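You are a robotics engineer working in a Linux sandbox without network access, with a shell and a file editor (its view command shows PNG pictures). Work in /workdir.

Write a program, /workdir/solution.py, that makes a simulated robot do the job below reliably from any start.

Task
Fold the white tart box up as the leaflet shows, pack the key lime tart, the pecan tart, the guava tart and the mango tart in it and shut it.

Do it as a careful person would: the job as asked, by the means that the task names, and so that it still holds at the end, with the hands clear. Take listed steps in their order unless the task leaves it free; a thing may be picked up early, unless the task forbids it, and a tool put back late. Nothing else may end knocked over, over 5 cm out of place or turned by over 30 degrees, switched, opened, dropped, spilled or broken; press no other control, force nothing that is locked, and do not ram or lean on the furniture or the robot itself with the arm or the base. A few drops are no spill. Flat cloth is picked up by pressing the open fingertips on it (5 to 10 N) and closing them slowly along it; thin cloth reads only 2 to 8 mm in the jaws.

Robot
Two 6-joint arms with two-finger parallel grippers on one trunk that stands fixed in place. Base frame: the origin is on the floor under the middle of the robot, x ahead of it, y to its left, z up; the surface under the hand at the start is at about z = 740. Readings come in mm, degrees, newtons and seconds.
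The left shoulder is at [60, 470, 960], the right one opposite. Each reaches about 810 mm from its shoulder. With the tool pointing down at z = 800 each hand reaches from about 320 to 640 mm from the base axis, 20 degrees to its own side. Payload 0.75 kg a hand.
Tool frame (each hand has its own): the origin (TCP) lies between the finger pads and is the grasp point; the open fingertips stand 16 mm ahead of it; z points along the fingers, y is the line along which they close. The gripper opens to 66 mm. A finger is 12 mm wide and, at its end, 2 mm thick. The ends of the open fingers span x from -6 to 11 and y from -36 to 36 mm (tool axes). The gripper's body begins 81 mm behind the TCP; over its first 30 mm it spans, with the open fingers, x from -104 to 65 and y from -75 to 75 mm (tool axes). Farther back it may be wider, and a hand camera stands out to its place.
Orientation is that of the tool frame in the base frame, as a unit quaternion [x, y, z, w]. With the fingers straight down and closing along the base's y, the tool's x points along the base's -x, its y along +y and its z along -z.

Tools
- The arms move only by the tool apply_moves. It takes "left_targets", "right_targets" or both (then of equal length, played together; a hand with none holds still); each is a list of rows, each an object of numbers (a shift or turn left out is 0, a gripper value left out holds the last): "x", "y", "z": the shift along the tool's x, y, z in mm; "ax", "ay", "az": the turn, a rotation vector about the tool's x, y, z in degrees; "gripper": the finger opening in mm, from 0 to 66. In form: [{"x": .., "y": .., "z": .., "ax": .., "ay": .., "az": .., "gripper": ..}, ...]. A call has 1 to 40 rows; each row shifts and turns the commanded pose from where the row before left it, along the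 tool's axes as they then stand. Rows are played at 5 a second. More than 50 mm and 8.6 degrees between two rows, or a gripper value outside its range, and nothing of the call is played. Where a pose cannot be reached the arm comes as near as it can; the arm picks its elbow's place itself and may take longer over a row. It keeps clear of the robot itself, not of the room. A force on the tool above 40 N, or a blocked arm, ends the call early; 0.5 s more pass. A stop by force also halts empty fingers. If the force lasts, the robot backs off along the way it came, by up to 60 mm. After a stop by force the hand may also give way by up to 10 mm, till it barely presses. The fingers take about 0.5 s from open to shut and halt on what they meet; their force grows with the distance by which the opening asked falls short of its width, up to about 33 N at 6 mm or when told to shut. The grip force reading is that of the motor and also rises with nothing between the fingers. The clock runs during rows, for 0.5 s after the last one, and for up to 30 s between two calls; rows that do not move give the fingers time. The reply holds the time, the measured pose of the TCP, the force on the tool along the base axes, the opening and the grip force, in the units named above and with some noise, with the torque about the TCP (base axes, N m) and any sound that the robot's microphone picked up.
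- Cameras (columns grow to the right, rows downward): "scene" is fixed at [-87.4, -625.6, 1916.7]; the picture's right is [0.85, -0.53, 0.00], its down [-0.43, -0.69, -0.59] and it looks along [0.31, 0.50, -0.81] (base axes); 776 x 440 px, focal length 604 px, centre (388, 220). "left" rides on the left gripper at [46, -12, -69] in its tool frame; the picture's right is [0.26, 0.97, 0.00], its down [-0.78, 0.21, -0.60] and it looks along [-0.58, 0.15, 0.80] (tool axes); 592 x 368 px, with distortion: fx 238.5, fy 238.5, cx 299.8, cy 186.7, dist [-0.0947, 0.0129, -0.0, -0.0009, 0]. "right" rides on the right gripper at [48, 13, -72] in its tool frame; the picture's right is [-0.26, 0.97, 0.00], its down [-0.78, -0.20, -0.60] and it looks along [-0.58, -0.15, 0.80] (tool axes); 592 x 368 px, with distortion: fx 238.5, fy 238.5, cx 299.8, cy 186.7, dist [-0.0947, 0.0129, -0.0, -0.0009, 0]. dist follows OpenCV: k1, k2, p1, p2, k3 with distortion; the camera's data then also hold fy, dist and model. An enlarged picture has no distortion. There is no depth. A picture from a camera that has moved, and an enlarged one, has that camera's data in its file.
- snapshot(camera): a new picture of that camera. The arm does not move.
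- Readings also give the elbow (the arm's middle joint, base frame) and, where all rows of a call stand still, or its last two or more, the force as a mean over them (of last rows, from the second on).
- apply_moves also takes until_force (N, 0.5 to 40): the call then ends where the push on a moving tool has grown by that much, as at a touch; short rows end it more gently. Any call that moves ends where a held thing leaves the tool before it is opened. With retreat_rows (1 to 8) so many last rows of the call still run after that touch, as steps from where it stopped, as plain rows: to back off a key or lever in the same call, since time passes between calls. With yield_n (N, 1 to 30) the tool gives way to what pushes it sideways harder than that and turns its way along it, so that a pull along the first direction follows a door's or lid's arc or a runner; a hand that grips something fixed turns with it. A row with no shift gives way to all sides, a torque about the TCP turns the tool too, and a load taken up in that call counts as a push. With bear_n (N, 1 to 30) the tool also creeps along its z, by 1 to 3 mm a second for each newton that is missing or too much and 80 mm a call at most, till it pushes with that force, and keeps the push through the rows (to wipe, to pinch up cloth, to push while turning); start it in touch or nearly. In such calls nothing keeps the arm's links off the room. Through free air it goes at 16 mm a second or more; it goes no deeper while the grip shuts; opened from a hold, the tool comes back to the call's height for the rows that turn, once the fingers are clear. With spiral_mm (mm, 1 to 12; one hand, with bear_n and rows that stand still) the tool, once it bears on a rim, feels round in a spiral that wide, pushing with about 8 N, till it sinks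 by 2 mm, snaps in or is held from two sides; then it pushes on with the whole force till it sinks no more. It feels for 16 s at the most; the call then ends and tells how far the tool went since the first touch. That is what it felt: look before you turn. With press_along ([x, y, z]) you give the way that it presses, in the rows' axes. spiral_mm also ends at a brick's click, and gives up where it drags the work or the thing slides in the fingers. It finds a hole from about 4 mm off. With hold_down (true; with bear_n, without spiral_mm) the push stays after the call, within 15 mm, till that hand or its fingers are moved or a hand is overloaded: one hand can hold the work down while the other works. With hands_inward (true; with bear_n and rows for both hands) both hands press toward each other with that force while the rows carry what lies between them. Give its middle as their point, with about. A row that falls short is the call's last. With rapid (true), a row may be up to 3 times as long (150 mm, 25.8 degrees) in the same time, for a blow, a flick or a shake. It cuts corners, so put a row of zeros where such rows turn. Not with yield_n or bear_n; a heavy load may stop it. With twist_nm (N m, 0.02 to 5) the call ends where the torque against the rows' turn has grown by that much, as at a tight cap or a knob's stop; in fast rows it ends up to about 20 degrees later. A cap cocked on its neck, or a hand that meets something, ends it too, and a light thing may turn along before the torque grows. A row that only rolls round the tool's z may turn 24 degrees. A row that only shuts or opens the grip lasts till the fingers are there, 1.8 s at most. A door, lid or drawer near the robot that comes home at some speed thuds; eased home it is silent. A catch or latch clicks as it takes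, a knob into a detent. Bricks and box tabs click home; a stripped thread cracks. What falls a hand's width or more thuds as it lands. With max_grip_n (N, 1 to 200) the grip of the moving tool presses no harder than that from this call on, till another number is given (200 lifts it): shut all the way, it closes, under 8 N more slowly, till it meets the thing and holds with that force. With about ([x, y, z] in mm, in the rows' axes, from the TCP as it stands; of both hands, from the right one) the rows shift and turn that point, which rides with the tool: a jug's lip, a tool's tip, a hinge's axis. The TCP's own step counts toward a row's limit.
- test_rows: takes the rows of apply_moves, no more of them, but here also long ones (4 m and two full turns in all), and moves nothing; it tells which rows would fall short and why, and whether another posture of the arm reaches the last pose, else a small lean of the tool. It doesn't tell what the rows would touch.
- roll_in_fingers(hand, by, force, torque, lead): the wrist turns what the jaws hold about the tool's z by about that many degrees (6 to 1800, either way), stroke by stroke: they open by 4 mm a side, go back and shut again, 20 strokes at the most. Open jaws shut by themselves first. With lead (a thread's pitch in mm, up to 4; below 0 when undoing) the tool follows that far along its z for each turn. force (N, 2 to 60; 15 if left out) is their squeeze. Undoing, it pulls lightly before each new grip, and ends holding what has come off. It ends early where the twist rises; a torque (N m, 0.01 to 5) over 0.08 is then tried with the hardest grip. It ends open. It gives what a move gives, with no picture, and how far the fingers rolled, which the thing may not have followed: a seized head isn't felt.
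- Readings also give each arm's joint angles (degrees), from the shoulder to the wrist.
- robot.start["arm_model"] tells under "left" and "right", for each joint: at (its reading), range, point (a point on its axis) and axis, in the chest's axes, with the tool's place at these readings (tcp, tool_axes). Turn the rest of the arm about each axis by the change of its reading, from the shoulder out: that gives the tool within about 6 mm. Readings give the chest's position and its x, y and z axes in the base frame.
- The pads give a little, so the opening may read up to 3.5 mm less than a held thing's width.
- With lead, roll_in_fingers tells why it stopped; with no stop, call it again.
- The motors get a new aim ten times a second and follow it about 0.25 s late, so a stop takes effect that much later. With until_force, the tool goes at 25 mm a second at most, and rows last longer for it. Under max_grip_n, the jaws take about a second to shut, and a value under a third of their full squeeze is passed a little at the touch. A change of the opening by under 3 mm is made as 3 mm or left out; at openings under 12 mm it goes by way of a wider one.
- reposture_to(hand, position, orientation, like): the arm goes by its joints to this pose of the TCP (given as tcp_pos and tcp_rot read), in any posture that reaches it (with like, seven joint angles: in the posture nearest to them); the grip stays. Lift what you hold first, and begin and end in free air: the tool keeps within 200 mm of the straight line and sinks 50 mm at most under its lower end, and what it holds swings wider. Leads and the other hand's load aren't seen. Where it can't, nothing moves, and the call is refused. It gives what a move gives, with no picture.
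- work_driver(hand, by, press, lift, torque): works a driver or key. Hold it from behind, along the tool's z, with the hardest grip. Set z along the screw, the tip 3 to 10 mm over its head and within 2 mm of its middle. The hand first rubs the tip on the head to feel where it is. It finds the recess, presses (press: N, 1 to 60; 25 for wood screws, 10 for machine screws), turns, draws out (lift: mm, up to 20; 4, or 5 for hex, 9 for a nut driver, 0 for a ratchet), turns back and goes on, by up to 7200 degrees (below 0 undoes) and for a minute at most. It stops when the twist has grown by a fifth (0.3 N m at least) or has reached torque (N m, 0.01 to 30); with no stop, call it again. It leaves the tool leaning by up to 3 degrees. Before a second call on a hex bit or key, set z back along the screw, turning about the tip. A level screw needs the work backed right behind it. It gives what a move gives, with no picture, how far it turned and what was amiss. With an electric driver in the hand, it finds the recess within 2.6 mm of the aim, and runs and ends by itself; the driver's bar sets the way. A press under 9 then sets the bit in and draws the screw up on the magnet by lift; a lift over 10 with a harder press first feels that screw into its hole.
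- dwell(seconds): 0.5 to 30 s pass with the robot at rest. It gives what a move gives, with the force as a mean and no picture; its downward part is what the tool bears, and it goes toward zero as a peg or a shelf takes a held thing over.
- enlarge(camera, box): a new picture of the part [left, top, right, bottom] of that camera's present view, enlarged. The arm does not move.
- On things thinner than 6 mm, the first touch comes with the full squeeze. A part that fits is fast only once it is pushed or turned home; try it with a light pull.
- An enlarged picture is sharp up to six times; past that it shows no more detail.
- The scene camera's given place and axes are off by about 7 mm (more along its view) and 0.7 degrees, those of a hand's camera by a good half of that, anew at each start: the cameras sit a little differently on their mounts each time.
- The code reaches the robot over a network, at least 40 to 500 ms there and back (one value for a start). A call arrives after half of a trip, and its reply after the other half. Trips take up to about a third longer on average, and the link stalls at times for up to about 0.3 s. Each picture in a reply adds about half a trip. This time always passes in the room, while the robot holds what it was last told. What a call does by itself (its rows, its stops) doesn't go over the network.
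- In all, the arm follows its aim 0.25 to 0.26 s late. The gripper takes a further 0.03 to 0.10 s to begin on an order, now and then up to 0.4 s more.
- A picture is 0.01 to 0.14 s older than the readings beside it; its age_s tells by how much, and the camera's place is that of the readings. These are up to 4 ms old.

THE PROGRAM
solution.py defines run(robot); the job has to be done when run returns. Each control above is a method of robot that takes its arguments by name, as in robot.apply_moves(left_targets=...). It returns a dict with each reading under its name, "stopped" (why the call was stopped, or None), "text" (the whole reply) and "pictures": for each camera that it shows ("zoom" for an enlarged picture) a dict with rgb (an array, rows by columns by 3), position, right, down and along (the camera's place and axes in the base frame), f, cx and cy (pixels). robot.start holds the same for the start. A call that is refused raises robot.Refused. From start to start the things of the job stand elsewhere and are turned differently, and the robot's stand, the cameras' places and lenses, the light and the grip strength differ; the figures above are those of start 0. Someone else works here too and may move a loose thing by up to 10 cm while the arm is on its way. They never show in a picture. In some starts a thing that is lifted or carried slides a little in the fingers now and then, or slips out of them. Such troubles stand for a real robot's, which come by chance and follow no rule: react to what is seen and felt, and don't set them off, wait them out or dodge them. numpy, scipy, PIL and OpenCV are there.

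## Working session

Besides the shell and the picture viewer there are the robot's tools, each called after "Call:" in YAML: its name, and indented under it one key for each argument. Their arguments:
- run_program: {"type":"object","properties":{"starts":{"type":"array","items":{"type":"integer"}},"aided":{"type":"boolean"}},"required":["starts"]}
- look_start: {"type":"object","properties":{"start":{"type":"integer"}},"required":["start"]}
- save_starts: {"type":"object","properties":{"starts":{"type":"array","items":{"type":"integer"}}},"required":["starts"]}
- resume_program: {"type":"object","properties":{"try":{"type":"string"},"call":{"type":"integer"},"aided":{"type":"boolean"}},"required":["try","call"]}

Start 0 reads:
time: 0.0
left_tcp_pos: [288.8, -18.3, 944.6]
left_tcp_rot: [0.001, 1.0, 0.006, -0.003]
left_force: [0.2, -1.1, -0.4]
left_moment: [0.02, 0.01, 0.01]
left_width: 65.9
left_gripper_force: 0.1
left_joint angles: [64.9, 41.1, 0.0, 49.4, 0.0, 90.3, 64.8]
left_elbow: [163.0, 251.0, 1147.0]
right_tcp_pos: [356.2, -389.3, 1047.7]
right_tcp_rot: [0.0, 1.0, -0.002, -0.004]
right_force: [0.2, 0.4, 0.5]
right_moment: [0.05, 0.04, -0.02]
right_width: 65.9
right_gripper_force: 0.1
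right_joint angles: [15.3, -9.5, 0.0, 102.9, -0.1, 87.1, 15.2]
right_elbow: [69.0, -467.9, 1266.0]
chest position: [0.1, -0.0, 960.0]
chest axes: [[1.0, 0.0, 0.0], [0.0, 1.0, 0.0], [0.0, 0.0, 1.0]]
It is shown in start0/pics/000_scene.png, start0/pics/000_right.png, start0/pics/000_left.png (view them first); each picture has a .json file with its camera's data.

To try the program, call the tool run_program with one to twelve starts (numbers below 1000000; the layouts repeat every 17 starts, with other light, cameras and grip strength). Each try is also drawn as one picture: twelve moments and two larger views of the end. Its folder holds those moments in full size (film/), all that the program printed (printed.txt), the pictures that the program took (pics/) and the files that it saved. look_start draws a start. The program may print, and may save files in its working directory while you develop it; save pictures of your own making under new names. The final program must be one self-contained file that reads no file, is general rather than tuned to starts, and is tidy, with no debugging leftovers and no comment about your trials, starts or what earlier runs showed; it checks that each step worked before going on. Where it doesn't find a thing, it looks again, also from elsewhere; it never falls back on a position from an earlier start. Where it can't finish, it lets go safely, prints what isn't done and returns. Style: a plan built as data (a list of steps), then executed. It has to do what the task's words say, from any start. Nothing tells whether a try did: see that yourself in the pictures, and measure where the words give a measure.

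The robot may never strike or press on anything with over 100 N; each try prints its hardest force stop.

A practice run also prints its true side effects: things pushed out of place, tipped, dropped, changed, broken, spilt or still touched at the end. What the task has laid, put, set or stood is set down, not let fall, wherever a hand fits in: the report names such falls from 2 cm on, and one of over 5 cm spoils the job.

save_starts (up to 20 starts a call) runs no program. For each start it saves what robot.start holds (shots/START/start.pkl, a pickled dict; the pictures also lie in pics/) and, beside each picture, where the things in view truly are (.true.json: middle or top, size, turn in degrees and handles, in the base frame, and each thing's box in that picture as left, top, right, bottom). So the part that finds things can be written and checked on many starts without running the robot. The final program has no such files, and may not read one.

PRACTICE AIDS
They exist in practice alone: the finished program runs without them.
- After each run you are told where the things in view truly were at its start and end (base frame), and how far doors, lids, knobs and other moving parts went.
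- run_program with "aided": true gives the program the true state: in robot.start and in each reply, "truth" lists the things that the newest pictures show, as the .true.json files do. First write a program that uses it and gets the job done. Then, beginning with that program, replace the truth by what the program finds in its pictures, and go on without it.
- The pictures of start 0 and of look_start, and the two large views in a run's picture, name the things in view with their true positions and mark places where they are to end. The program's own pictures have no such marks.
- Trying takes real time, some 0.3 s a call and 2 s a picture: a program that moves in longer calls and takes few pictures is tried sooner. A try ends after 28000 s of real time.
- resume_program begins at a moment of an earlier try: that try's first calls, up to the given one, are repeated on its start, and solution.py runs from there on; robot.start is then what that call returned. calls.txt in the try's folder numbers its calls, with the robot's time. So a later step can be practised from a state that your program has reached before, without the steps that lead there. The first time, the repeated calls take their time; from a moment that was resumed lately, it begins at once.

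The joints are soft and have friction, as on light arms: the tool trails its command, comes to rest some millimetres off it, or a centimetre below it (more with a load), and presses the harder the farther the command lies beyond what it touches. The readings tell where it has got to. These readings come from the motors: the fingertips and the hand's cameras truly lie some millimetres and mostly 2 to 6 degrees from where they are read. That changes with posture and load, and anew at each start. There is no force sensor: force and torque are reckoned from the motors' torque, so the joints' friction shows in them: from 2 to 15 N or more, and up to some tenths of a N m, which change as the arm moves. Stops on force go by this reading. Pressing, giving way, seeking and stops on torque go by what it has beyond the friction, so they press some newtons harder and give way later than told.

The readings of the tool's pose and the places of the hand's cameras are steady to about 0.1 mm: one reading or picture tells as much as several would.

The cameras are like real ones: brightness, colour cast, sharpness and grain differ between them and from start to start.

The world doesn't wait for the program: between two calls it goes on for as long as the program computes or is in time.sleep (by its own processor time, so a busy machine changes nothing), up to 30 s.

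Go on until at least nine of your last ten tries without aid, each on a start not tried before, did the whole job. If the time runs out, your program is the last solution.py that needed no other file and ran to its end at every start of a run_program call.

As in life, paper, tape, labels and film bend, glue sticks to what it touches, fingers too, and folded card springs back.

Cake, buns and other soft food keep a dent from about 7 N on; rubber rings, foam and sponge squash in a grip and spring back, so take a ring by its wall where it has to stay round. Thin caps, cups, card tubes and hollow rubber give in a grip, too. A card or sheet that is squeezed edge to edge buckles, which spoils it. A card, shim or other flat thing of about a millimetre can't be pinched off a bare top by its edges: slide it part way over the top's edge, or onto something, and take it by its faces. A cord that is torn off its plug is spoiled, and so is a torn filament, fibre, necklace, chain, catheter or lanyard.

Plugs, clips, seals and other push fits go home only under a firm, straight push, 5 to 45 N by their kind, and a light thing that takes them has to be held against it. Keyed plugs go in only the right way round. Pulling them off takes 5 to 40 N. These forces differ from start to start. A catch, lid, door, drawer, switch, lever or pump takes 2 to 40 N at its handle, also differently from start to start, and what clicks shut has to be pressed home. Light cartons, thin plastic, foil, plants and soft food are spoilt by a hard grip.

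```bash
cd /workdir; ls -laR . | head -50; cat start0/pics/*.json; nproc; free -g; python3 -V
```

```text
.:
total 16
drwxr-xr-x  4 agent agent 4096 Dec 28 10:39 .
drwxr-xr-x 22 root  root  4096 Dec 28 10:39 ..
drwxr-xr-x  2 agent agent 4096 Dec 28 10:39 pics
drwxr-xr-x  3 agent agent 4096 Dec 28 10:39 start0

./pics:
total 8
drwxr-xr-x 2 agent agent 4096 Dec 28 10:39 .
drwxr-xr-x 4 agent agent 4096 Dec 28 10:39 ..

./start0:
total 12
drwxr-xr-x 3 agent agent 4096 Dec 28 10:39 .
drwxr-xr-x 4 agent agent 4096 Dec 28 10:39 ..
drwxr-xr-x 2 agent agent 4096 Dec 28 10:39 pics

./start0/pics:
total 1188
drwxr-xr-x 2 agent agent   4096 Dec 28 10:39 .
drwxr-xr-x 3 agent agent   4096 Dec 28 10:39 ..
-rw-r--r-- 1 agent agent    271 Jan  1  1970 000_left.json
-rw-r--r-- 1 agent agent 298645 Jan  1  1970 000_left.png
-rw-r--r-- 1 agent agent    273 Jan  1  1970 000_right.json
-rw-r--r-- 1 agent agent 340856 Jan  1  1970 000_right.png
-rw-r--r-- 1 agent agent    195 Jan  1  1970 000_scene.json
-rw-r--r-- 1 agent agent 550332 Jan  1  1970 000_scene.png
{"position": [243.2, -32.0, 1013.8], "right": [-0.2548, 0.9669, 0.0139], "down": [0.7801, 0.197, 0.5938], "along": [0.5714, 0.1622, -0.8045], "f": 238.5, "cx": 299.8, "cy": 186.7, "fy": 238.5, "dist": [-0.0947, 0.0129, -0.0, -0.0009, 0], "model": "radial", "age_s": 0.12}{"position": [308.5, -376.2, 1121.5], "right": [0.2556, 0.9668, -0.006], "down": [0.7814, -0.2029, 0.59], "along": [0.5692, -0.1556, -0.8073], "f": 238.5, "cx": 299.8, "cy": 186.7, "fy": 238.5, "dist": [-0.0947, 0.0129, -0.0, -0.0009, 0], "model": "radial", "age_s": 0.123}{"position": [-87.4, -625.6, 1916.7], "right": [0.8471, -0.5314, 0.0], "down": [-0.43, -0.6854, -0.5877], "along": [0.3123, 0.4978, -0.8091], "f": 604.4, "cx": 388.0, "cy": 220.0, "age_s": 0.109}2
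               total        used        free      shared  buff/cache   available
Mem:               3           0           3           0           0           3
Swap:              0           0           0
Python 3.13.15
```

View /workdir/start0/pics/000_scene.png

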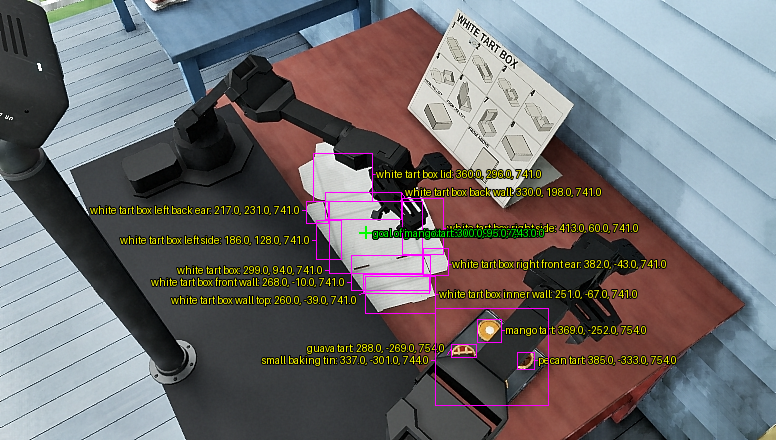

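View /workdir/start0/pics/000_left.png

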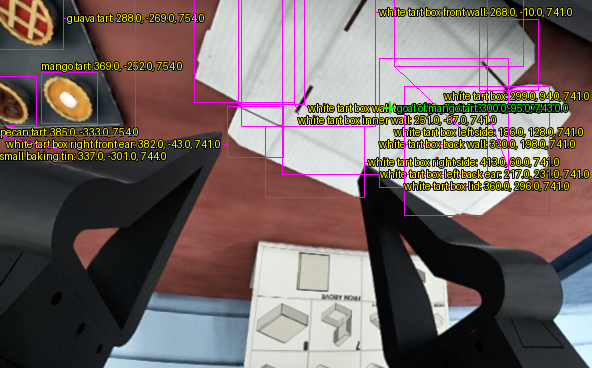

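View /workdir/start0/pics/000_right.png

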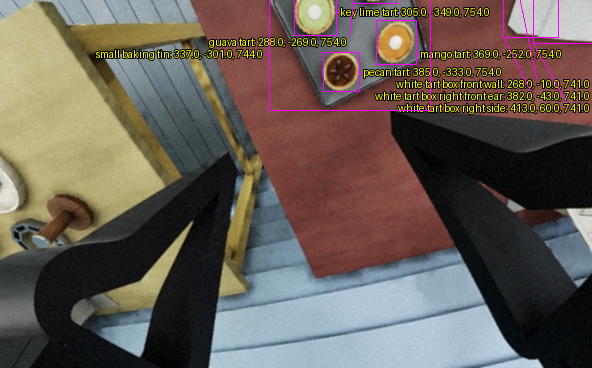

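Call:
save_starts:
  starts: [0,1,2,3,4,5,6,7,8,9,10,11,12,13,14,15,16]

```text
shots/0: start.pkl, pics/000_scene.true.json, pics/000_right.true.json, pics/000_left.true.json
shots/1: start.pkl, pics/000_scene.true.json, pics/000_right.true.json, pics/000_left.true.json
shots/2: start.pkl, pics/000_scene.true.json, pics/000_right.true.json, pics/000_left.true.json
shots/3: start.pkl, pics/000_scene.true.json, pics/000_right.true.json, pics/000_left.true.json
shots/4: start.pkl, pics/000_scene.true.json, pics/000_right.true.json, pics/000_left.true.json
shots/5: start.pkl, pics/000_scene.true.json, pics/000_right.true.json, pics/000_left.true.json
shots/6: start.pkl, pics/000_scene.true.json, pics/000_right.true.json, pics/000_left.true.json
shots/7: start.pkl, pics/000_scene.true.json, pics/000_right.true.json, pics/000_left.true.json
shots/8: start.pkl, pics/000_scene.true.json, pics/000_right.true.json, pics/000_left.true.json
shots/9: start.pkl, pics/000_scene.true.json, pics/000_right.true.json, pics/000_left.true.json
shots/10: start.pkl, pics/000_scene.true.json, pics/000_right.true.json, pics/000_left.true.json
shots/11: start.pkl, pics/000_scene.true.json, pics/000_right.true.json, pics/000_left.true.json
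shots/12: start.pkl, pics/000_scene.true.json, pics/000_right.true.json, pics/000_left.true.json
shots/13: start.pkl, pics/000_scene.true.json, pics/000_right.true.json, pics/000_left.true.json
shots/14: start.pkl, pics/000_scene.true.json, pics/000_right.true.json, pics/000_left.true.json
shots/15: start.pkl, pics/000_scene.true.json, pics/000_right.true.json, pics/000_left.true.json
shots/16: start.pkl, pics/000_scene.true.json, pics/000_right.true.json, pics/000_left.true.json
```

```bash
cd /workdir; ls -R shots/0; cat shots/0/pics/000_scene.true.json; echo; python3 -c "
import pickle
s=pickle.load(open('shots/0/start.pkl','rb'))
for k,v in s.items():
    if k=='pictures':
        for c,p in v.items(): print(c,{a:(b.shape if a=='rgb' else b) for a,b in p.items()})
    else: print(k,':',v)
"; pip list 2>/dev/null
```

```text
shots/0:
pics
start.pkl

shots/0/pics:
000_left.json
000_left.png
000_left.true.json
000_right.json
000_right.png
000_right.true.json
000_scene.json
000_scene.png
000_scene.true.json
{"time_s": 0.0, "things": [{"name": "white tart box", "centre": [299.0, 94.0, 741.0], "size": [183.0, 163.0, 3.0], "yaw": -17.0, "tilt": 0, "foot_top_z": [740.0, 743.0], "box": [329, 201, 422, 273]}, {"name": "key lime tart", "centre": [305.0, -349.0, 754.0], "size": [51.0, 50.0, 20.0], "yaw": 12.0, "tilt": 0, "foot_top_z": [744.0, 764.0]}, {"name": "white tart box inside", "top": [300.0, 95.0, 743.0], "size": [156.0, 126.0], "yaw": -17.0}, {"name": "pecan tart", "centre": [385.0, -333.0, 754.0], "size": [51.0, 50.0, 20.0], "yaw": 37.0, "tilt": 0, "foot_top_z": [744.0, 764.0], "box": [517, 352, 534, 369]}, {"name": "guava tart", "centre": [288.0, -269.0, 754.0], "size": [51.0, 50.0, 20.0], "yaw": 62.0, "tilt": 0, "foot_top_z": [744.0, 764.0], "box": [451, 344, 476,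 357]}, {"name": "mango tart", "centre": [369.0, -252.0, 754.0], "size": [51.0, 50.0, 20.0], "yaw": 87.0, "tilt": 0, "foot_top_z": [744.0, 764.0], "box": [477, 319, 501, 342]}, {"name": "white tart box front wall", "centre": [268.0, -10.0, 741.0], "moves": "turns", "axis": [-0.96, 0.29, 0.0], "pivot": [276.0, 16.0, 741.0], "now": -0.0, "shut_open": [90.0, 0.0], "box": [351, 255, 430, 290]}, {"name": "white tart box wall top", "centre": [260.0, -39.0, 741.0], "moves": "turns", "axis": [-0.96, 0.29, 0.0], "pivot": [261.0, -35.0, 741.0], "now": -0.0, "shut_open": [90.0, 0.0], "box": [363, 274, 429, 293]}, {"name": "white tart box inner wall", "centre": [251.0, -67.0, 741.0], "handles": [[246.0, -84.0, 741.0]], "moves": "turns", "axis": [-0.96, 0.29, 0.0], "pivot": [259.0, -42.0, 741.0], "now": -0.0, "shut_open": [90.0, 0.0], "box": [365, 276, 435, 313]}, {"name": "white tart box right front ear", "centre": [382.0, -43.0, 741.0], "handles": [[371.0, -63.0, 741.0]], "moves": "turns", "axis": [-0.96, 0.29, 0.0], "pivot": [391.0, -15.0, 741.0], "now": -0.0, "shut_open": [90.0, 0.0], "box": [423, 248, 448, 275]}, {"name": "white tart box right side", "centre": [413.0, 60.0, 741.0], "moves": "turns", "axis": [-0.29, -0.96, 0.0], "pivot": [387.0, 68.0, 741.0], "now": 0.0, "shut_open": [90.0, 0.0], "box": [402, 198, 443, 254]}, {"name": "white tart box left side", "centre": [186.0, 128.0, 741.0], "moves": "turns", "axis": [0.29, 0.96, 0.0], "pivot": [212.0, 120.0, 741.0], "now": -0.0, "shut_open": [90.0, 0.0], "box": [316, 220, 341, 259]}, {"name": "white tart box back wall", "centre": [330.0, 198.0, 741.0], "moves": "turns", "axis": [0.96, -0.29, 0.0], "pivot": [323.0, 172.0, 741.0], "now": -0.0, "shut_open": [90.0, 0.0], "box": [325, 192, 401, 219]}, {"name": "small baking tin",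 "centre": [337.0, -301.0, 744.0], "size": [170.0, 170.0, 8.0], "yaw": 12.0, "tilt": 0, "foot_top_z": [740.0, 748.0], "box": [435, 308, 548, 405]}, {"name": "white tart box left back ear", "centre": [217.0, 231.0, 741.0], "handles": [[234.0, 249.0, 741.0]], "moves": "turns", "axis": [0.96, -0.29, 0.0], "pivot": [208.0, 203.0, 741.0], "now": 0.0, "shut_open": [90.0, 0.0], "box": [306, 201, 328, 223]}, {"name": "white tart box lid", "centre": [360.0, 296.0, 741.0], "moves": "turns", "axis": [0.96, -0.29, 0.0], "pivot": [338.0, 223.0, 741.0], "now": 0.0, "shut_open": [90.0, 0.0], "box": [313, 153, 372, 201]}]}
stopped : None
text : time: 0.0
left_tcp_pos: [288.8, -18.3, 944.6]
left_tcp_rot: [0.001, 1.0, 0.006, -0.003]
left_force: [0.2, -1.1, -0.4]
left_moment: [0.02, 0.01, 0.01]
left_width: 65.9
left_gripper_force: 0.1
left_joint angles: [64.9, 41.1, 0.0, 49.4, 0.0, 90.3, 64.8]
left_elbow: [163.0, 251.0, 1147.0]
right_tcp_pos: [356.2, -389.3, 1047.7]
right_tcp_rot: [0.0, 1.0, -0.002, -0.004]
right_force: [0.2, 0.4, 0.5]
right_moment: [0.05, 0.04, -0.02]
right_width: 65.9
right_gripper_force: 0.1
right_joint angles: [15.3, -9.5, 0.0, 102.9, -0.1, 87.1, 15.2]
right_elbow: [69.0, -467.9, 1266.0]
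chest position: [0.1, -0.0, 960.0]
chest axes: [[1.0, 0.0, 0.0], [0.0, 1.0, 0.0], [0.0, 0.0, 1.0]]
time : 0.0
left_tcp_pos : [288.8, -18.3, 944.6]
left_tcp_rot : [0.001, 1.0, 0.006, -0.003]
left_force : [0.2, -1.1, -0.4]
left_moment : [0.02, 0.01, 0.01]
left_width : 65.9
left_gripper_force : 0.1
left_joint angles : [64.9, 41.1, 0.0, 49.4, 0.0, 90.3, 64.8]
left_elbow : [163.0, 251.0, 1147.0]
right_tcp_pos : [356.2, -389.3, 1047.7]
right_tcp_rot : [0.0, 1.0, -0.002, -0.004]
right_force : [0.2, 0.4, 0.5]
right_moment : [0.05, 0.04, -0.02]
right_width : 65.9
right_gripper_force : 0.1
right_joint angles : [15.3, -9.5, 0.0, 102.9, -0.1, 87.1, 15.2]
right_elbow : [69.0, -467.9, 1266.0]
chest position : [0.1, -0.0, 960.0]
chest axes : [[1.0, 0.0, 0.0], [0.0, 1.0, 0.0], [0.0, 0.0, 1.0]]
scene {'position': array([ -87.4, -625.6, 1916.7]), 'right': array([ 0.8471, -0.5314,  0.    ]), 'down': array([-0.43  , -0.6854, -0.5877]), 'along': array([ 0.3123,  0.4978, -0.8091]), 'f': 604.4, 'cx': 388.0, 'cy': 220.0, 'age_s': 0.109, 'rgb': (440, 776, 3)}
right {'position': array([ 308.5, -376.2, 1121.5]), 'right': array([ 0.2556,  0.9668, -0.006 ]), 'down': array([ 0.7814, -0.2029,  0.59  ]), 'along': array([ 0.5692, -0.1556, -0.8073]), 'f': 238.5, 'cx': 299.8, 'cy': 186.7, 'fy': 238.5, 'dist': array([-0.0947,  0.0129, -0.    , -0.0009,  0.    ]), 'model': 'radial', 'age_s': 0.123, 'rgb': (368, 592, 3)}
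left {'position': array([ 243.2,  -32. , 1013.8]), 'right': array([-0.2548,  0.9669,  0.0139]), 'down': array([0.7801, 0.197 , 0.5938]), 'along': array([ 0.5714,  0.1622, -0.8045]), 'f': 238.5, 'cx': 299.8, 'cy': 186.7, 'fy': 238.5, 'dist': array([-0.0947,  0.0129, -0.    , -0.0009,  0.    ]), 'model': 'radial', 'age_s': 0.12, 'rgb': (368, 592, 3)}
arm_model : {'left': {'at': [64.89, 41.09, 0.0, 49.39, 0.03, 90.32, 64.79], 'range': [[-175.0, 175.0], [-104.0, 70.0], [0.0, 0.0], [2.0, 178.0], [-175.0, 175.0], [-105.0, 126.0], [-175.0, 175.0]], 'point': [[60.0, 470.0, -48.0], [60.0, 470.0, 0.0], [60.0, 470.0, 0.0], [162.7, 250.8, 187.0], [247.6, 69.7, 185.3], [290.0, -20.8, 184.4], [289.3, -19.5, 79.7]], 'axis': [[0.0, 0.0, -1.0], [0.9055, 0.4243, 0.0], [0.0, 0.0, 0.0], [0.9055, 0.4243, 0.0], [-0.4243, 0.9055, 0.0084], [0.9055, 0.4243, -0.0006], [0.0064, -0.0124, 0.9999]], 'slides': [False, False, False, False, False, False, False], 'tcp': [288.8, -18.4, -15.3], 'tool_axes': [[-1.0, 0.001, 0.0057], [0.0011, 0.9999, 0.0124], [-0.0056, 0.0124, -0.9999]]}, 'right': {'at': [15.31, -9.46, 0.0, 102.94, -0.11, 87.08, 15.24], 'range': [[-175.0, 175.0], [-104.0, 70.0], [0.0, 0.0], [2.0, 178.0], [-175.0, 175.0], [-105.0, 126.0], [-175.0, 175.0]], 'point': [[60.0, -470.0, -48.0], [60.0, -470.0, 0.0], [60.0, -470.0, 0.0], [69.1, -467.5, 305.7], [261.6, -414.8, 293.6], [357.9, -388.5, 287.5], [357.0, -388.9, 182.8]], 'axis': [[0.0, 0.0, 1.0], [-0.264, 0.9645, 0.0], [0.0, 0.0, 0.0], [-0.264, 0.9645, 0.0], [0.9627, 0.2635, -0.0607], [-0.2641, 0.9645, -0.0019], [-0.0088, -0.0043, -1.0]], 'slides': [False, False, False, False, False, False, False], 'tcp': [356.2, -389.3, 87.8], 'tool_axes': [[-1.0, -0.0005, 0.008], [-0.0005, 1.0, -0.0043], [-0.008, -0.0043, -1.0]]}}
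```

```bash
cd /workdir; python3 -c "
from PIL import Image
ims=[Image.open(f'shots/{i}/pics/000_scene.png') for i in range(17)]
print([i.size for i in ims])
for k in range(3):
    M=Image.new('RGB',(776*2,440*3))
    for j,im in enumerate(ims[k*6:k*6+6]): M.paste(im,((j%2)*776,(j//2)*440))
    M.save(f'/tmp/m{k}.png')
"
```

```text
[(776, 440), (776, 440), (776, 440), (776, 440), (776, 440), (776, 440), (776, 440), (776, 440), (776, 440), (776, 440), (776, 440), (776, 440), (776, 440), (776, 440), (776, 440), (776, 440), (776, 440)]
```

View /tmp/m0.png

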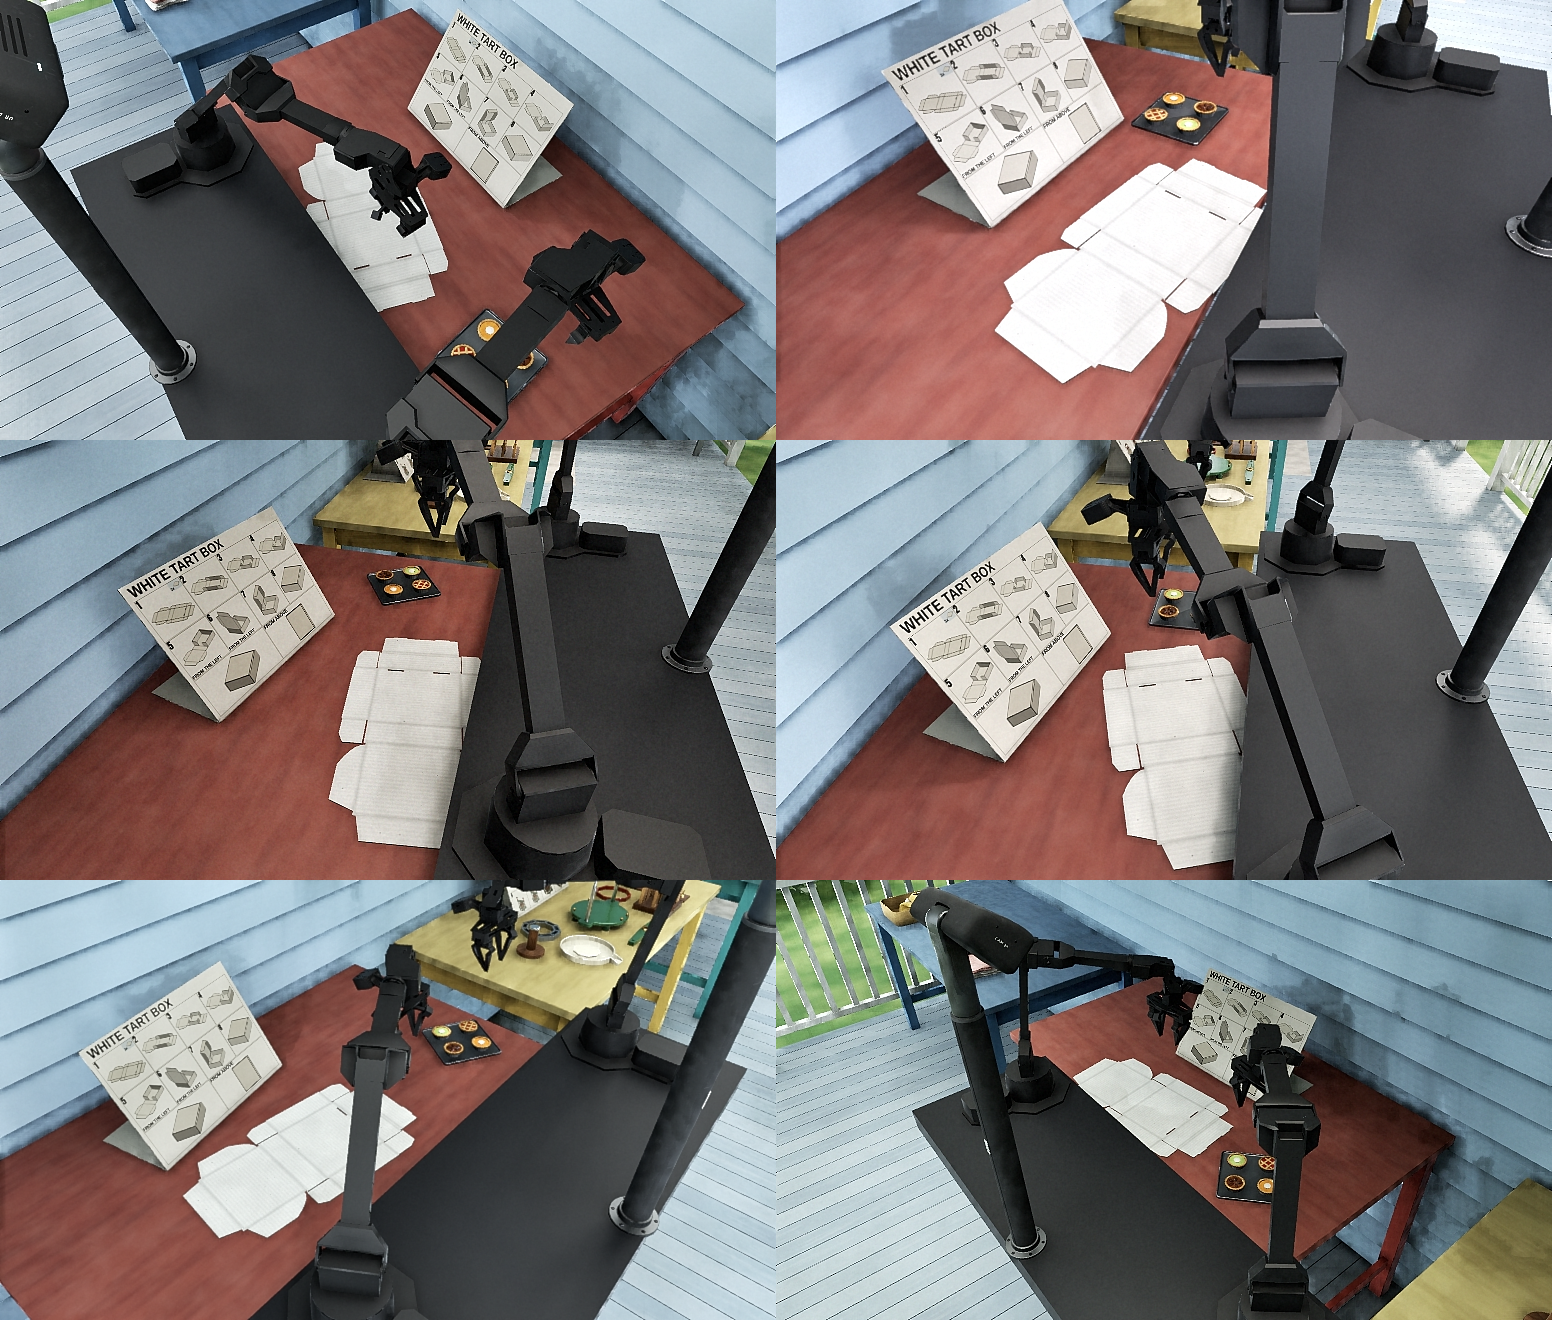

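View /tmp/m1.png

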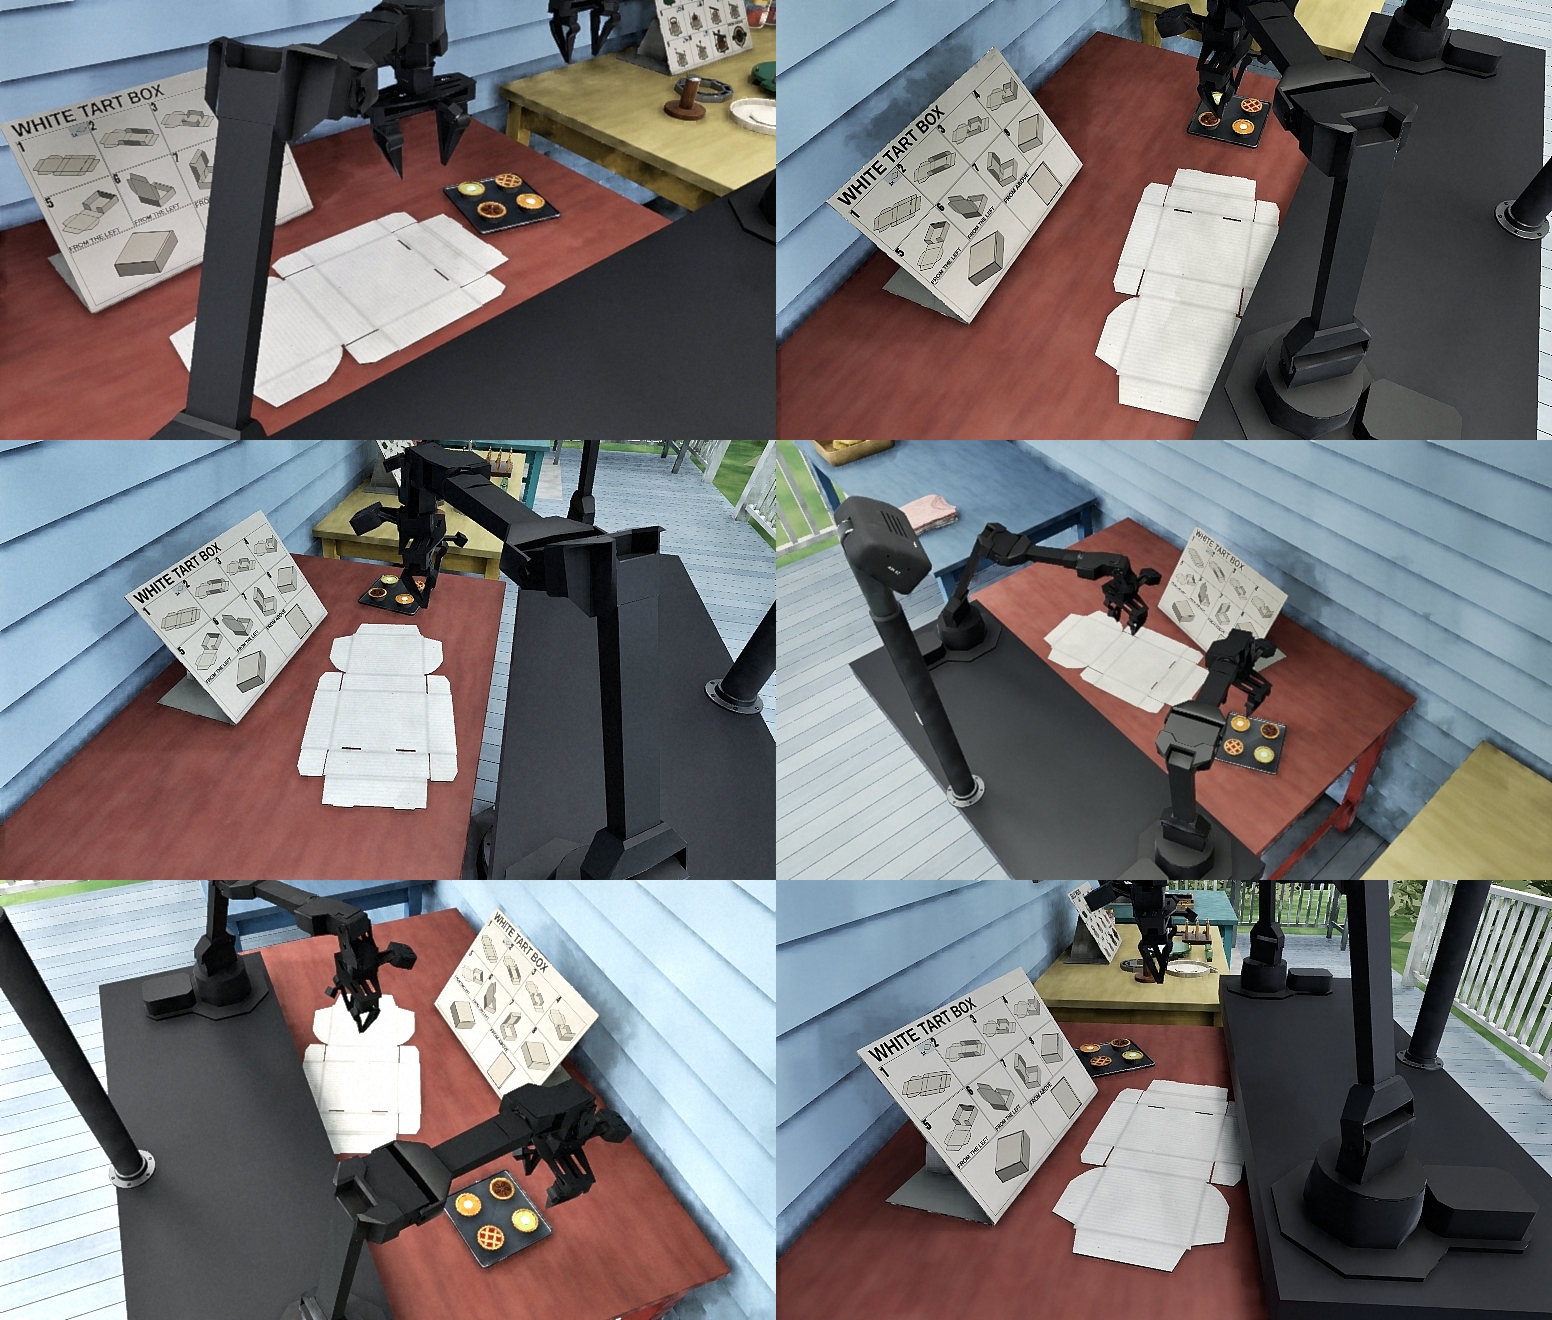

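View /tmp/m2.png

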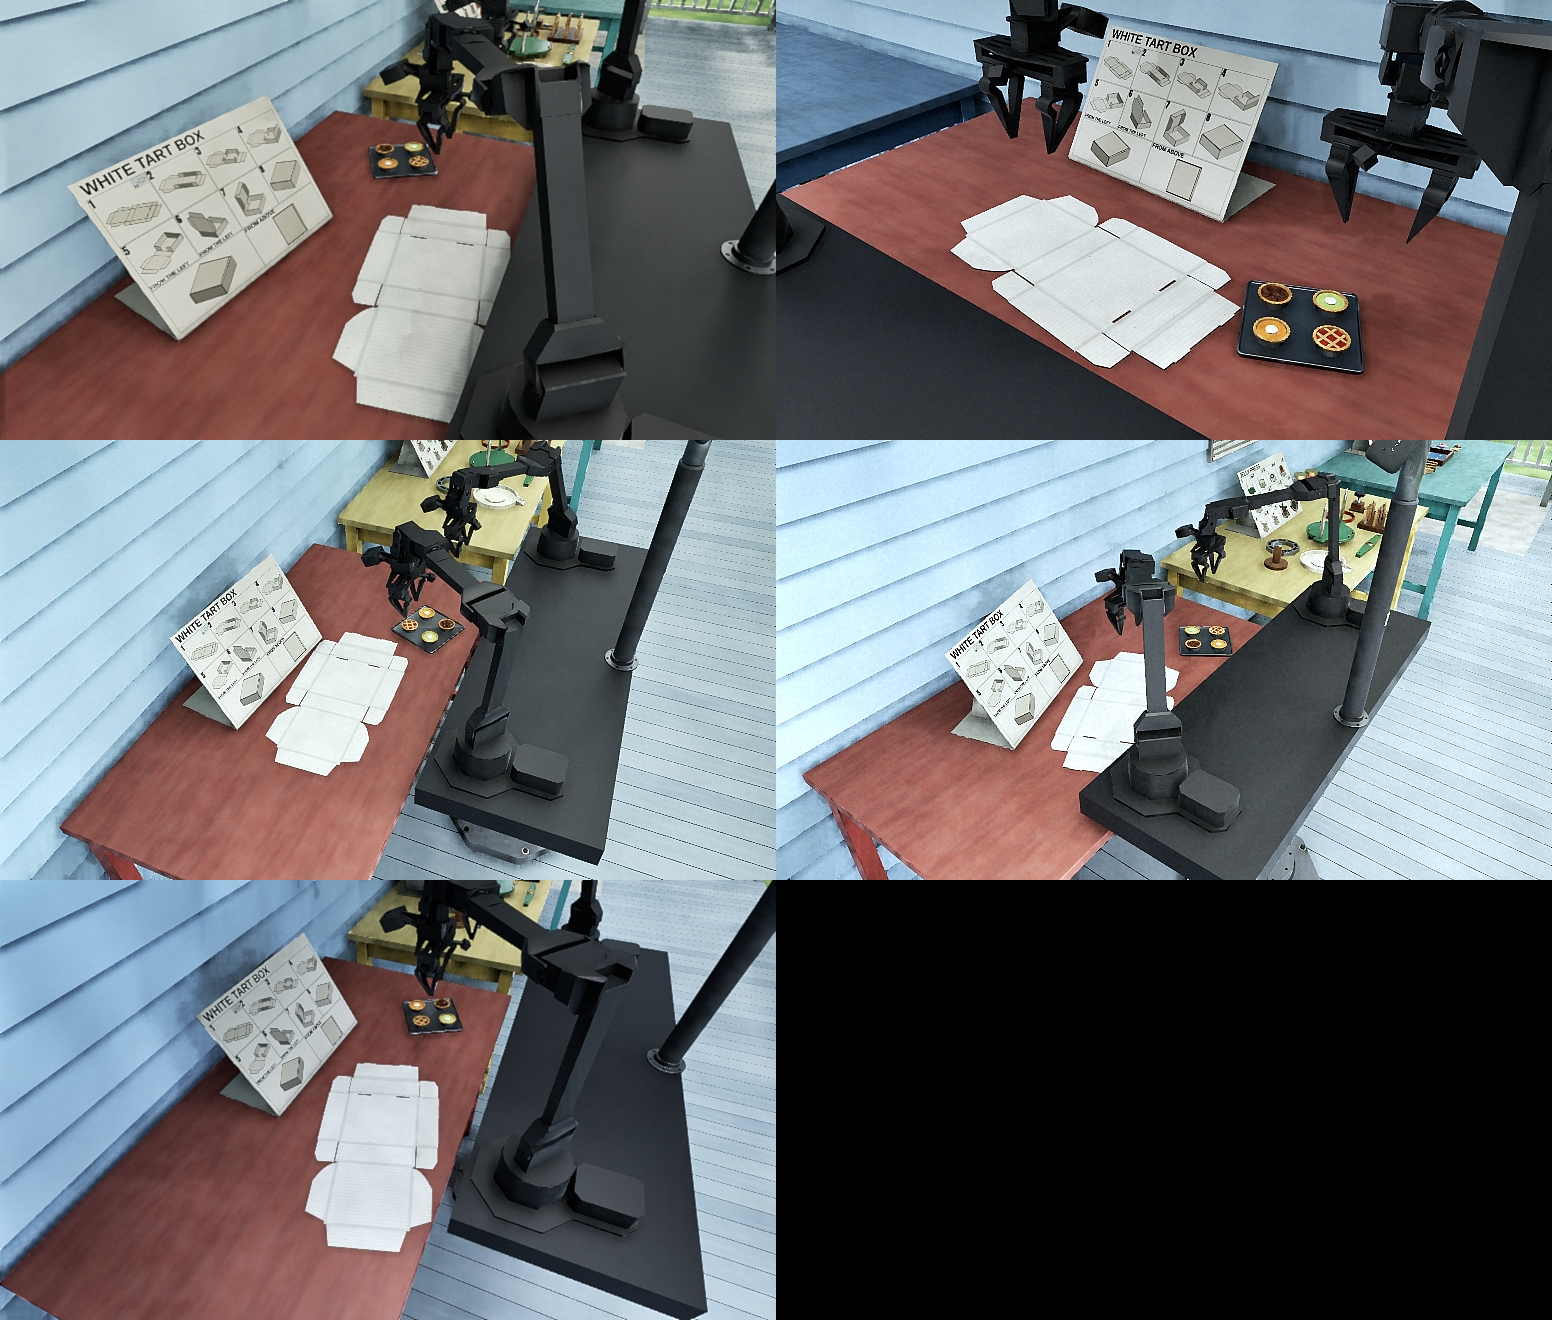

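```bash
cd /workdir; python3 - <<'E'
import json,glob,pickle
for i in range(17):
    T={}
    for c in ('scene','left','right'):
        for t in json.load(open(f'shots/{i}/pics/000_{c}.true.json'))['things']: T[t['name']]=t
    s=pickle.load(open(f'shots/{i}/start.pkl','rb'))
    b=T['white tart box']; fw=T.get('white tart box front wall',{}); 
    import math
    ax=fw.get('axis')
    print(i,b['centre'],b['size'],b['yaw'],'fw',fw.get('pivot'),'tin',T['small baking tin']['centre'],T['small baking tin']['yaw'],'chest',s['chest position'],'L',s['left_tcp_pos'],'R',s['right_tcp_pos'], s['arm_model']['left']['point'][1])
    if i in (1,13): print(list(T))
E
cat > solution.py <<'E'
def run(robot):
    r=robot.enlarge(camera='scene',box=[280,10,520,230])
    r=robot.enlarge(camera='scene',box=[310,30,420,130])
    r=robot.enlarge(camera='scene',box=[400,50,510,150])
    r=robot.enlarge(camera='scene',box=[290,100,400,200])
    r=robot.enlarge(camera='scene',box=[370,120,480,220])
    r=robot.enlarge(camera='scene',box=[160,180,480,380])
    print(r['text'])
    print(r.keys())
    for t in r['truth']: print(t)
E
```

```text
0 [299.0, 94.0, 741.0] [183.0, 163.0, 3.0] -17.0 fw [276.0, 16.0, 741.0] tin [337.0, -301.0, 744.0] 12.0 chest [0.1, -0.0, 960.0] L [288.8, -18.3, 944.6] R [356.2, -389.3, 1047.7] [60.0, 470.0, 0.0]
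1 [334.0, 127.0, 741.0] [183.0, 163.0, 3.0] -12.0 fw [318.0, 47.0, 741.0] tin [470.0, -213.0, 744.0] -94.0 chest [-0.1, 0.0, 960.1] L [284.0, 58.1, 1042.3] R [472.2, -350.2, 1003.6] [60.0, 470.0, 0.0]
['white tart box', 'key lime tart', 'white tart box inside', 'pecan tart', 'guava tart', 'mango tart', 'small baking tin', 'white tart box front wall', 'white tart box wall top', 'white tart box left front ear', 'white tart box inner wall', 'white tart box left side', 'white tart box right front ear', 'white tart box right side', 'white tart box back wall', 'white tart box left back ear']
2 [295.0, 148.0, 741.0] [183.0, 163.0, 3.0] 10.0 fw [310.0, 68.0, 741.0] tin [439.0, -277.0, 744.0] 34.0 chest [0.1, -0.0, 959.7] L [290.2, 16.9, 1070.4] R [400.9, -367.6, 980.1] [60.0, 470.0, 0.0]
3 [311.0, 51.0, 741.0] [183.0, 163.0, 3.0] 20.0 fw [340.0, -25.0, 741.0] tin [345.0, -303.0, 744.0] 90.0 chest [-0.0, -0.1, 959.9] L [353.7, 20.1, 1020.7] R [328.1, -312.9, 1077.4] [60.0, 470.0, 0.0]
4 [425.0, 145.0, 741.0] [183.0, 163.0, 3.0] -8.0 fw [414.0, 64.0, 741.0] tin [410.0, -357.0, 744.0] 149.0 chest [0.0, 0.1, 959.9] L [354.3, -3.5, 970.7] R [340.0, -342.3, 1023.1] [60.0, 470.0, 0.0]
5 [361.0, 247.0, 741.0] [183.0, 163.0, 3.0] 9.0 fw [374.0, 167.0, 741.0] tin [374.0, -107.0, 744.0] -137.0 chest [0.0, -0.1, 959.9] L [403.7, 269.0, 983.3] R [330.5, -127.3, 1010.3] [60.0, 470.0, 0.0]
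6 [417.0, 76.0, 741.0] [183.0, 163.0, 3.0] 1.0 fw [419.0, -5.0, 741.0] tin [476.0, -229.0, 744.0] 166.0 chest [0.2, -0.1, 960.1] L [347.5, 69.1, 982.5] R [462.5, -373.6, 1017.1] [60.0, 470.0, 0.0]
7 [312.0, 229.0, 741.0] [183.0, 163.0, 3.0] 13.0 fw [330.0, 150.0, 741.0] tin [394.0, -147.0, 744.0] 96.0 chest [0.1, 0.1, 960.0] L [326.7, 136.7, 1025.1] R [319.7, -151.5, 1016.4] [60.0, 470.0, 0.0]
8 [410.0, 143.0, 741.0] [183.0, 163.0, 3.0] -167.0 fw [391.0, 223.0, 741.0] tin [505.0, -332.0, 744.0] 82.0 chest [-0.0, 0.0, 960.0] L [344.9, 80.3, 1014.6] R [439.1, -363.5, 968.2] [60.0, 470.0, 0.0]
9 [428.0, 91.0, 741.0] [183.0, 163.0, 3.0] 15.0 fw [449.0, 13.0, 741.0] tin [454.0, -327.0, 744.0] 30.0 chest [0.3, -0.0, 959.9] L [348.2, 63.3, 988.1] R [336.0, -345.2, 1015.4] [60.0, 470.0, 0.0]
10 [302.0, 131.0, 741.0] [183.0, 163.0, 3.0] -21.0 fw [273.0, 54.0, 741.0] tin [453.0, -293.0, 744.0] 97.0 chest [-0.2, -0.1, 960.1] L [284.5, 56.8, 1041.7] R [451.5, -377.6, 1001.3] [60.0, 470.0, 0.0]
11 [301.0, 155.0, 741.0] [183.0, 163.0, 3.0] -10.0 fw [287.0, 75.0, 741.0] tin [464.0, -158.0, 744.0] -62.0 chest [-0.1, 0.2, 959.9] L [334.9, 115.6, 1043.0] R [368.2, -198.4, 1029.2] [60.0, 470.0, 0.0]Traceback (most recent call last):
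  File "<stdin>", line 10, in <module>
KeyError: 'small baking tin'
```

Call:
run_program:
  starts: [13]
  aided: true

```text
start 13: the program ran to its end; ended at 4 s after 6 calls; force stops 0; side effects: none; picture: runs/002_start13/film.png
truly, at the start (base frame, mm): white tart box middle [410.0, 72.0, 741.0], turned -7.0 degrees; key lime tart middle [544.0, -239.0, 754.0], turned 113.0 degrees; white tart box inside top [410.0, 74.0, 743.0], turned -7.0 degrees; pecan tart middle [511.0, -164.0, 754.0], turned 138.0 degrees; guava tart middle [469.0, -272.0, 754.0], turned 163.0 degrees; mango tart middle [436.0, -196.0, 754.0], turned -172.0 degrees; small baking tin middle [490.0, -218.0, 744.0], turned 113.0 degrees; white tart box left side middle [292.0, 87.0, 741.0], turned to 0.0 degrees (shut 90.0, open 0.0); white tart box left front ear middle [279.0, -20.0, 741.0], turned to -0.0 degrees (shut 90.0, open 0.0); white tart box left back ear middle [306.0, 194.0, 741.0], turned to 0.0 degrees (shut 90.0, open 0.0); white tart box inner wall middle [389.0, -94.0, 741.0], turned to -0.0 degrees (shut 90.0, open 0.0); white tart box front wall middle [396.0, -35.0, 741.0], turned to -0.0 degrees (shut 90.0, open 0.0); white tart box wall top middle [392.0, -65.0, 741.0], turned to -0.0 degrees (shut 90.0, open 0.0); white tart box back wall middle [423.0, 180.0, 741.0], turned to -0.0 degrees (shut 90.0, open 0.0); white tart box left lid wing middle [330.0, 299.0, 741.0], turned to 0.0 degrees (shut 90.0, open 0.0); white tart box right front ear middle [513.0, -49.0, 741.0], turned to -0.0 degrees (shut 90.0, open 0.0)
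truly, at the end (base frame, mm): white tart box middle [410.0, 72.0, 741.0], turned -7.0 degrees; key lime tart middle [544.0, -239.0, 754.0], turned 113.0 degrees; white tart box inside top [410.0, 74.0, 743.0], turned -7.0 degrees; pecan tart middle [511.0, -164.0, 754.0], turned 138.0 degrees; guava tart middle [469.0, -272.0, 754.0], turned 163.0 degrees; mango tart middle [436.0, -196.0, 754.0], turned -172.0 degrees; small baking tin middle [490.0, -218.0, 744.0], turned 113.0 degrees; white tart box left side middle [292.0, 87.0, 741.0], turned to 0.0 degrees (shut 90.0, open 0.0); white tart box left front ear middle [279.0, -20.0, 741.0], turned to -0.0 degrees (shut 90.0, open 0.0); white tart box left back ear middle [306.0, 194.0, 741.0], turned to 0.0 degrees (shut 90.0, open 0.0); white tart box inner wall middle [389.0, -94.0, 741.0], turned to -0.0 degrees (shut 90.0, open 0.0); white tart box front wall middle [396.0, -35.0, 741.0], turned to -0.0 degrees (shut 90.0, open 0.0); white tart box wall top middle [392.0, -65.0, 741.0], turned to -0.0 degrees (shut 90.0, open 0.0); white tart box back wall middle [423.0, 180.0, 741.0], turned to -0.0 degrees (shut 90.0, open 0.0); white tart box left lid wing middle [330.0, 299.0, 741.0], turned to 0.0 degrees (shut 90.0, open 0.0); white tart box right front ear middle [513.0, -49.0, 741.0], turned to -0.0 degrees (shut 90.0, open 0.0)
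truly, parts that move: white tart box left side turns from 90 (shut) to 0 (open) degrees: 0 at the start, 0 to 0 on the way, 0 at the end; white tart box left front ear turns from 90 (shut) to 0 (open) degrees: -0 at the start, -0 to -0 on the way, -0 at the end; white tart box left back ear turns from 90 (shut) to 0 (open) degrees: 0 at the start, 0 to 0 on the way, 0 at the end; white tart box inner wall turns from 90 (shut) to 0 (open) degrees: -0 at the start, -0 to -0 on the way, -0 at the end; white tart box front wall turns from 90 (shut) to 0 (open) degrees: -0 at the start, -0 to -0 on the way, -0 at the end; white tart box wall top turns from 90 (shut) to 0 (open) degrees: -0 at the start, -0 to -0 on the way, -0 at the end; white tart box back wall turns from 90 (shut) to 0 (open) degrees: -0 at the start, -0 to -0 on the way, -0 at the end; white tart box left lid wing turns from 90 (shut) to 0 (open) degrees: 0 at the start, 0 to 0 on the way, 0 at the end
410.0, 74.0, 743.0], 'size': [156.0, 126.0], 'yaw': -7.0}
{'name': 'pecan tart', 'centre': [511.0, -164.0, 754.0], 'size': [51.0, 50.0, 20.0], 'yaw': 138.0, 'tilt': 0, 'foot_top_z': [744.0, 764.0]}
{'name': 'guava tart', 'centre': [469.0, -272.0, 754.0], 'size': [51.0, 50.0, 20.0], 'yaw': 163.0, 'tilt': 0, 'foot_top_z': [744.0, 764.0]}
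{'name': 'mango tart', 'centre': [436.0, -196.0, 754.0], 'size': [51.0, 50.0, 20.0], 'yaw': -172.0, 'tilt': 0, 'foot_top_z': [744.0, 764.0]}
{'name': 'small baking tin', 'centre': [490.0, -218.0, 744.0], 'size': [170.0, 170.0, 8.0], 'yaw': 113.0, 'tilt': 0, 'foot_top_z': [740.0, 748.0]}
{'name': 'white tart box left side', 'centre': [292.0, 87.0, 741.0], 'moves': 'turns', 'axis': [0.13, 0.99, 0.0], 'pivot': [319.0, 84.0, 741.0], 'now': 0.0, 'shut_open': [90.0, 0.0]}
{'name': 'white tart box left front ear', 'centre': [279.0, -20.0, 741.0], 'handles': [[287.0, -44.0, 741.0]], 'moves': 'turns', 'axis': [-0.99, 0.13, 0.0], 'pivot': [282.0, 9.0, 741.0], 'now': -0.0, 'shut_open': [90.0, 0.0]}
{'name': 'white tart box left back ear', 'centre': [306.0, 194.0, 741.0], 'handles': [[319.0, 215.0, 741.0]], 'moves': 'turns', 'axis': [0.99, -0.13, 0.0], 'pivot': [302.0, 165.0, 741.0], 'now': 0.0, 'shut_open': [90.0, 0.0]}
{'name': 'white tart box inner wall', 'centre': [389.0, -94.0, 741.0], 'handles': [[386.0, -112.0, 741.0]], 'moves': 'turns', 'axis': [-0.99, 0.13, 0.0], 'pivot': [392.0, -68.0, 741.0], 'now': -0.0, 'shut_open': [90.0, 0.0]}
{'name': 'white tart box front wall', 'centre': [396.0, -35.0, 741.0], 'moves': 'turns', 'axis': [-0.99, 0.13, 0.0], 'pivot': [399.0, -9.0, 741.0], 'now': -0.0, 'shut_open': [90.0, 0.0]}
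{'name': 'white tart box wall top', 'centre': [392.0, -65.0, 741.0], 'moves': 'turns', 'axis': [-0.99, 0.13, 0.0], 'pivot': [393.0, -61.0, 741.0], 'now': -0.0, 'shut_open': [90.0, 0.0]}
{'name': 'white tart box back wall', 'centre': [423.0, 180.0, 741.0], 'moves': 'turns', 'axis': [0.99, -0.13, 0.0], 'pivot': [420.0, 153.0, 741.0], 'now': -0.0, 'shut_open': [90.0, 0.0]}
{'name': 'white tart box left lid wing', 'centre': [330.0, 299.0, 741.0], 'handles': [[315.0, 313.0, 741.0]], 'moves': 'turns', 'axis': [0.13, 0.99, 0.0], 'pivot': [350.0, 293.0, 741.0], 'now': 0.0, 'shut_open': [90.0, 0.0]}
{'name': 'white tart box right front ear', 'centre': [513.0, -49.0, 741.0], 'handles': [[506.0, -71.0, 741.0]], 'moves': 'turns', 'axis': [-0.99, 0.13, 0.0], 'pivot': [518.0, -20.0, 741.0], 'now': -0.0, 'shut_open': [90.0, 0.0]}
```

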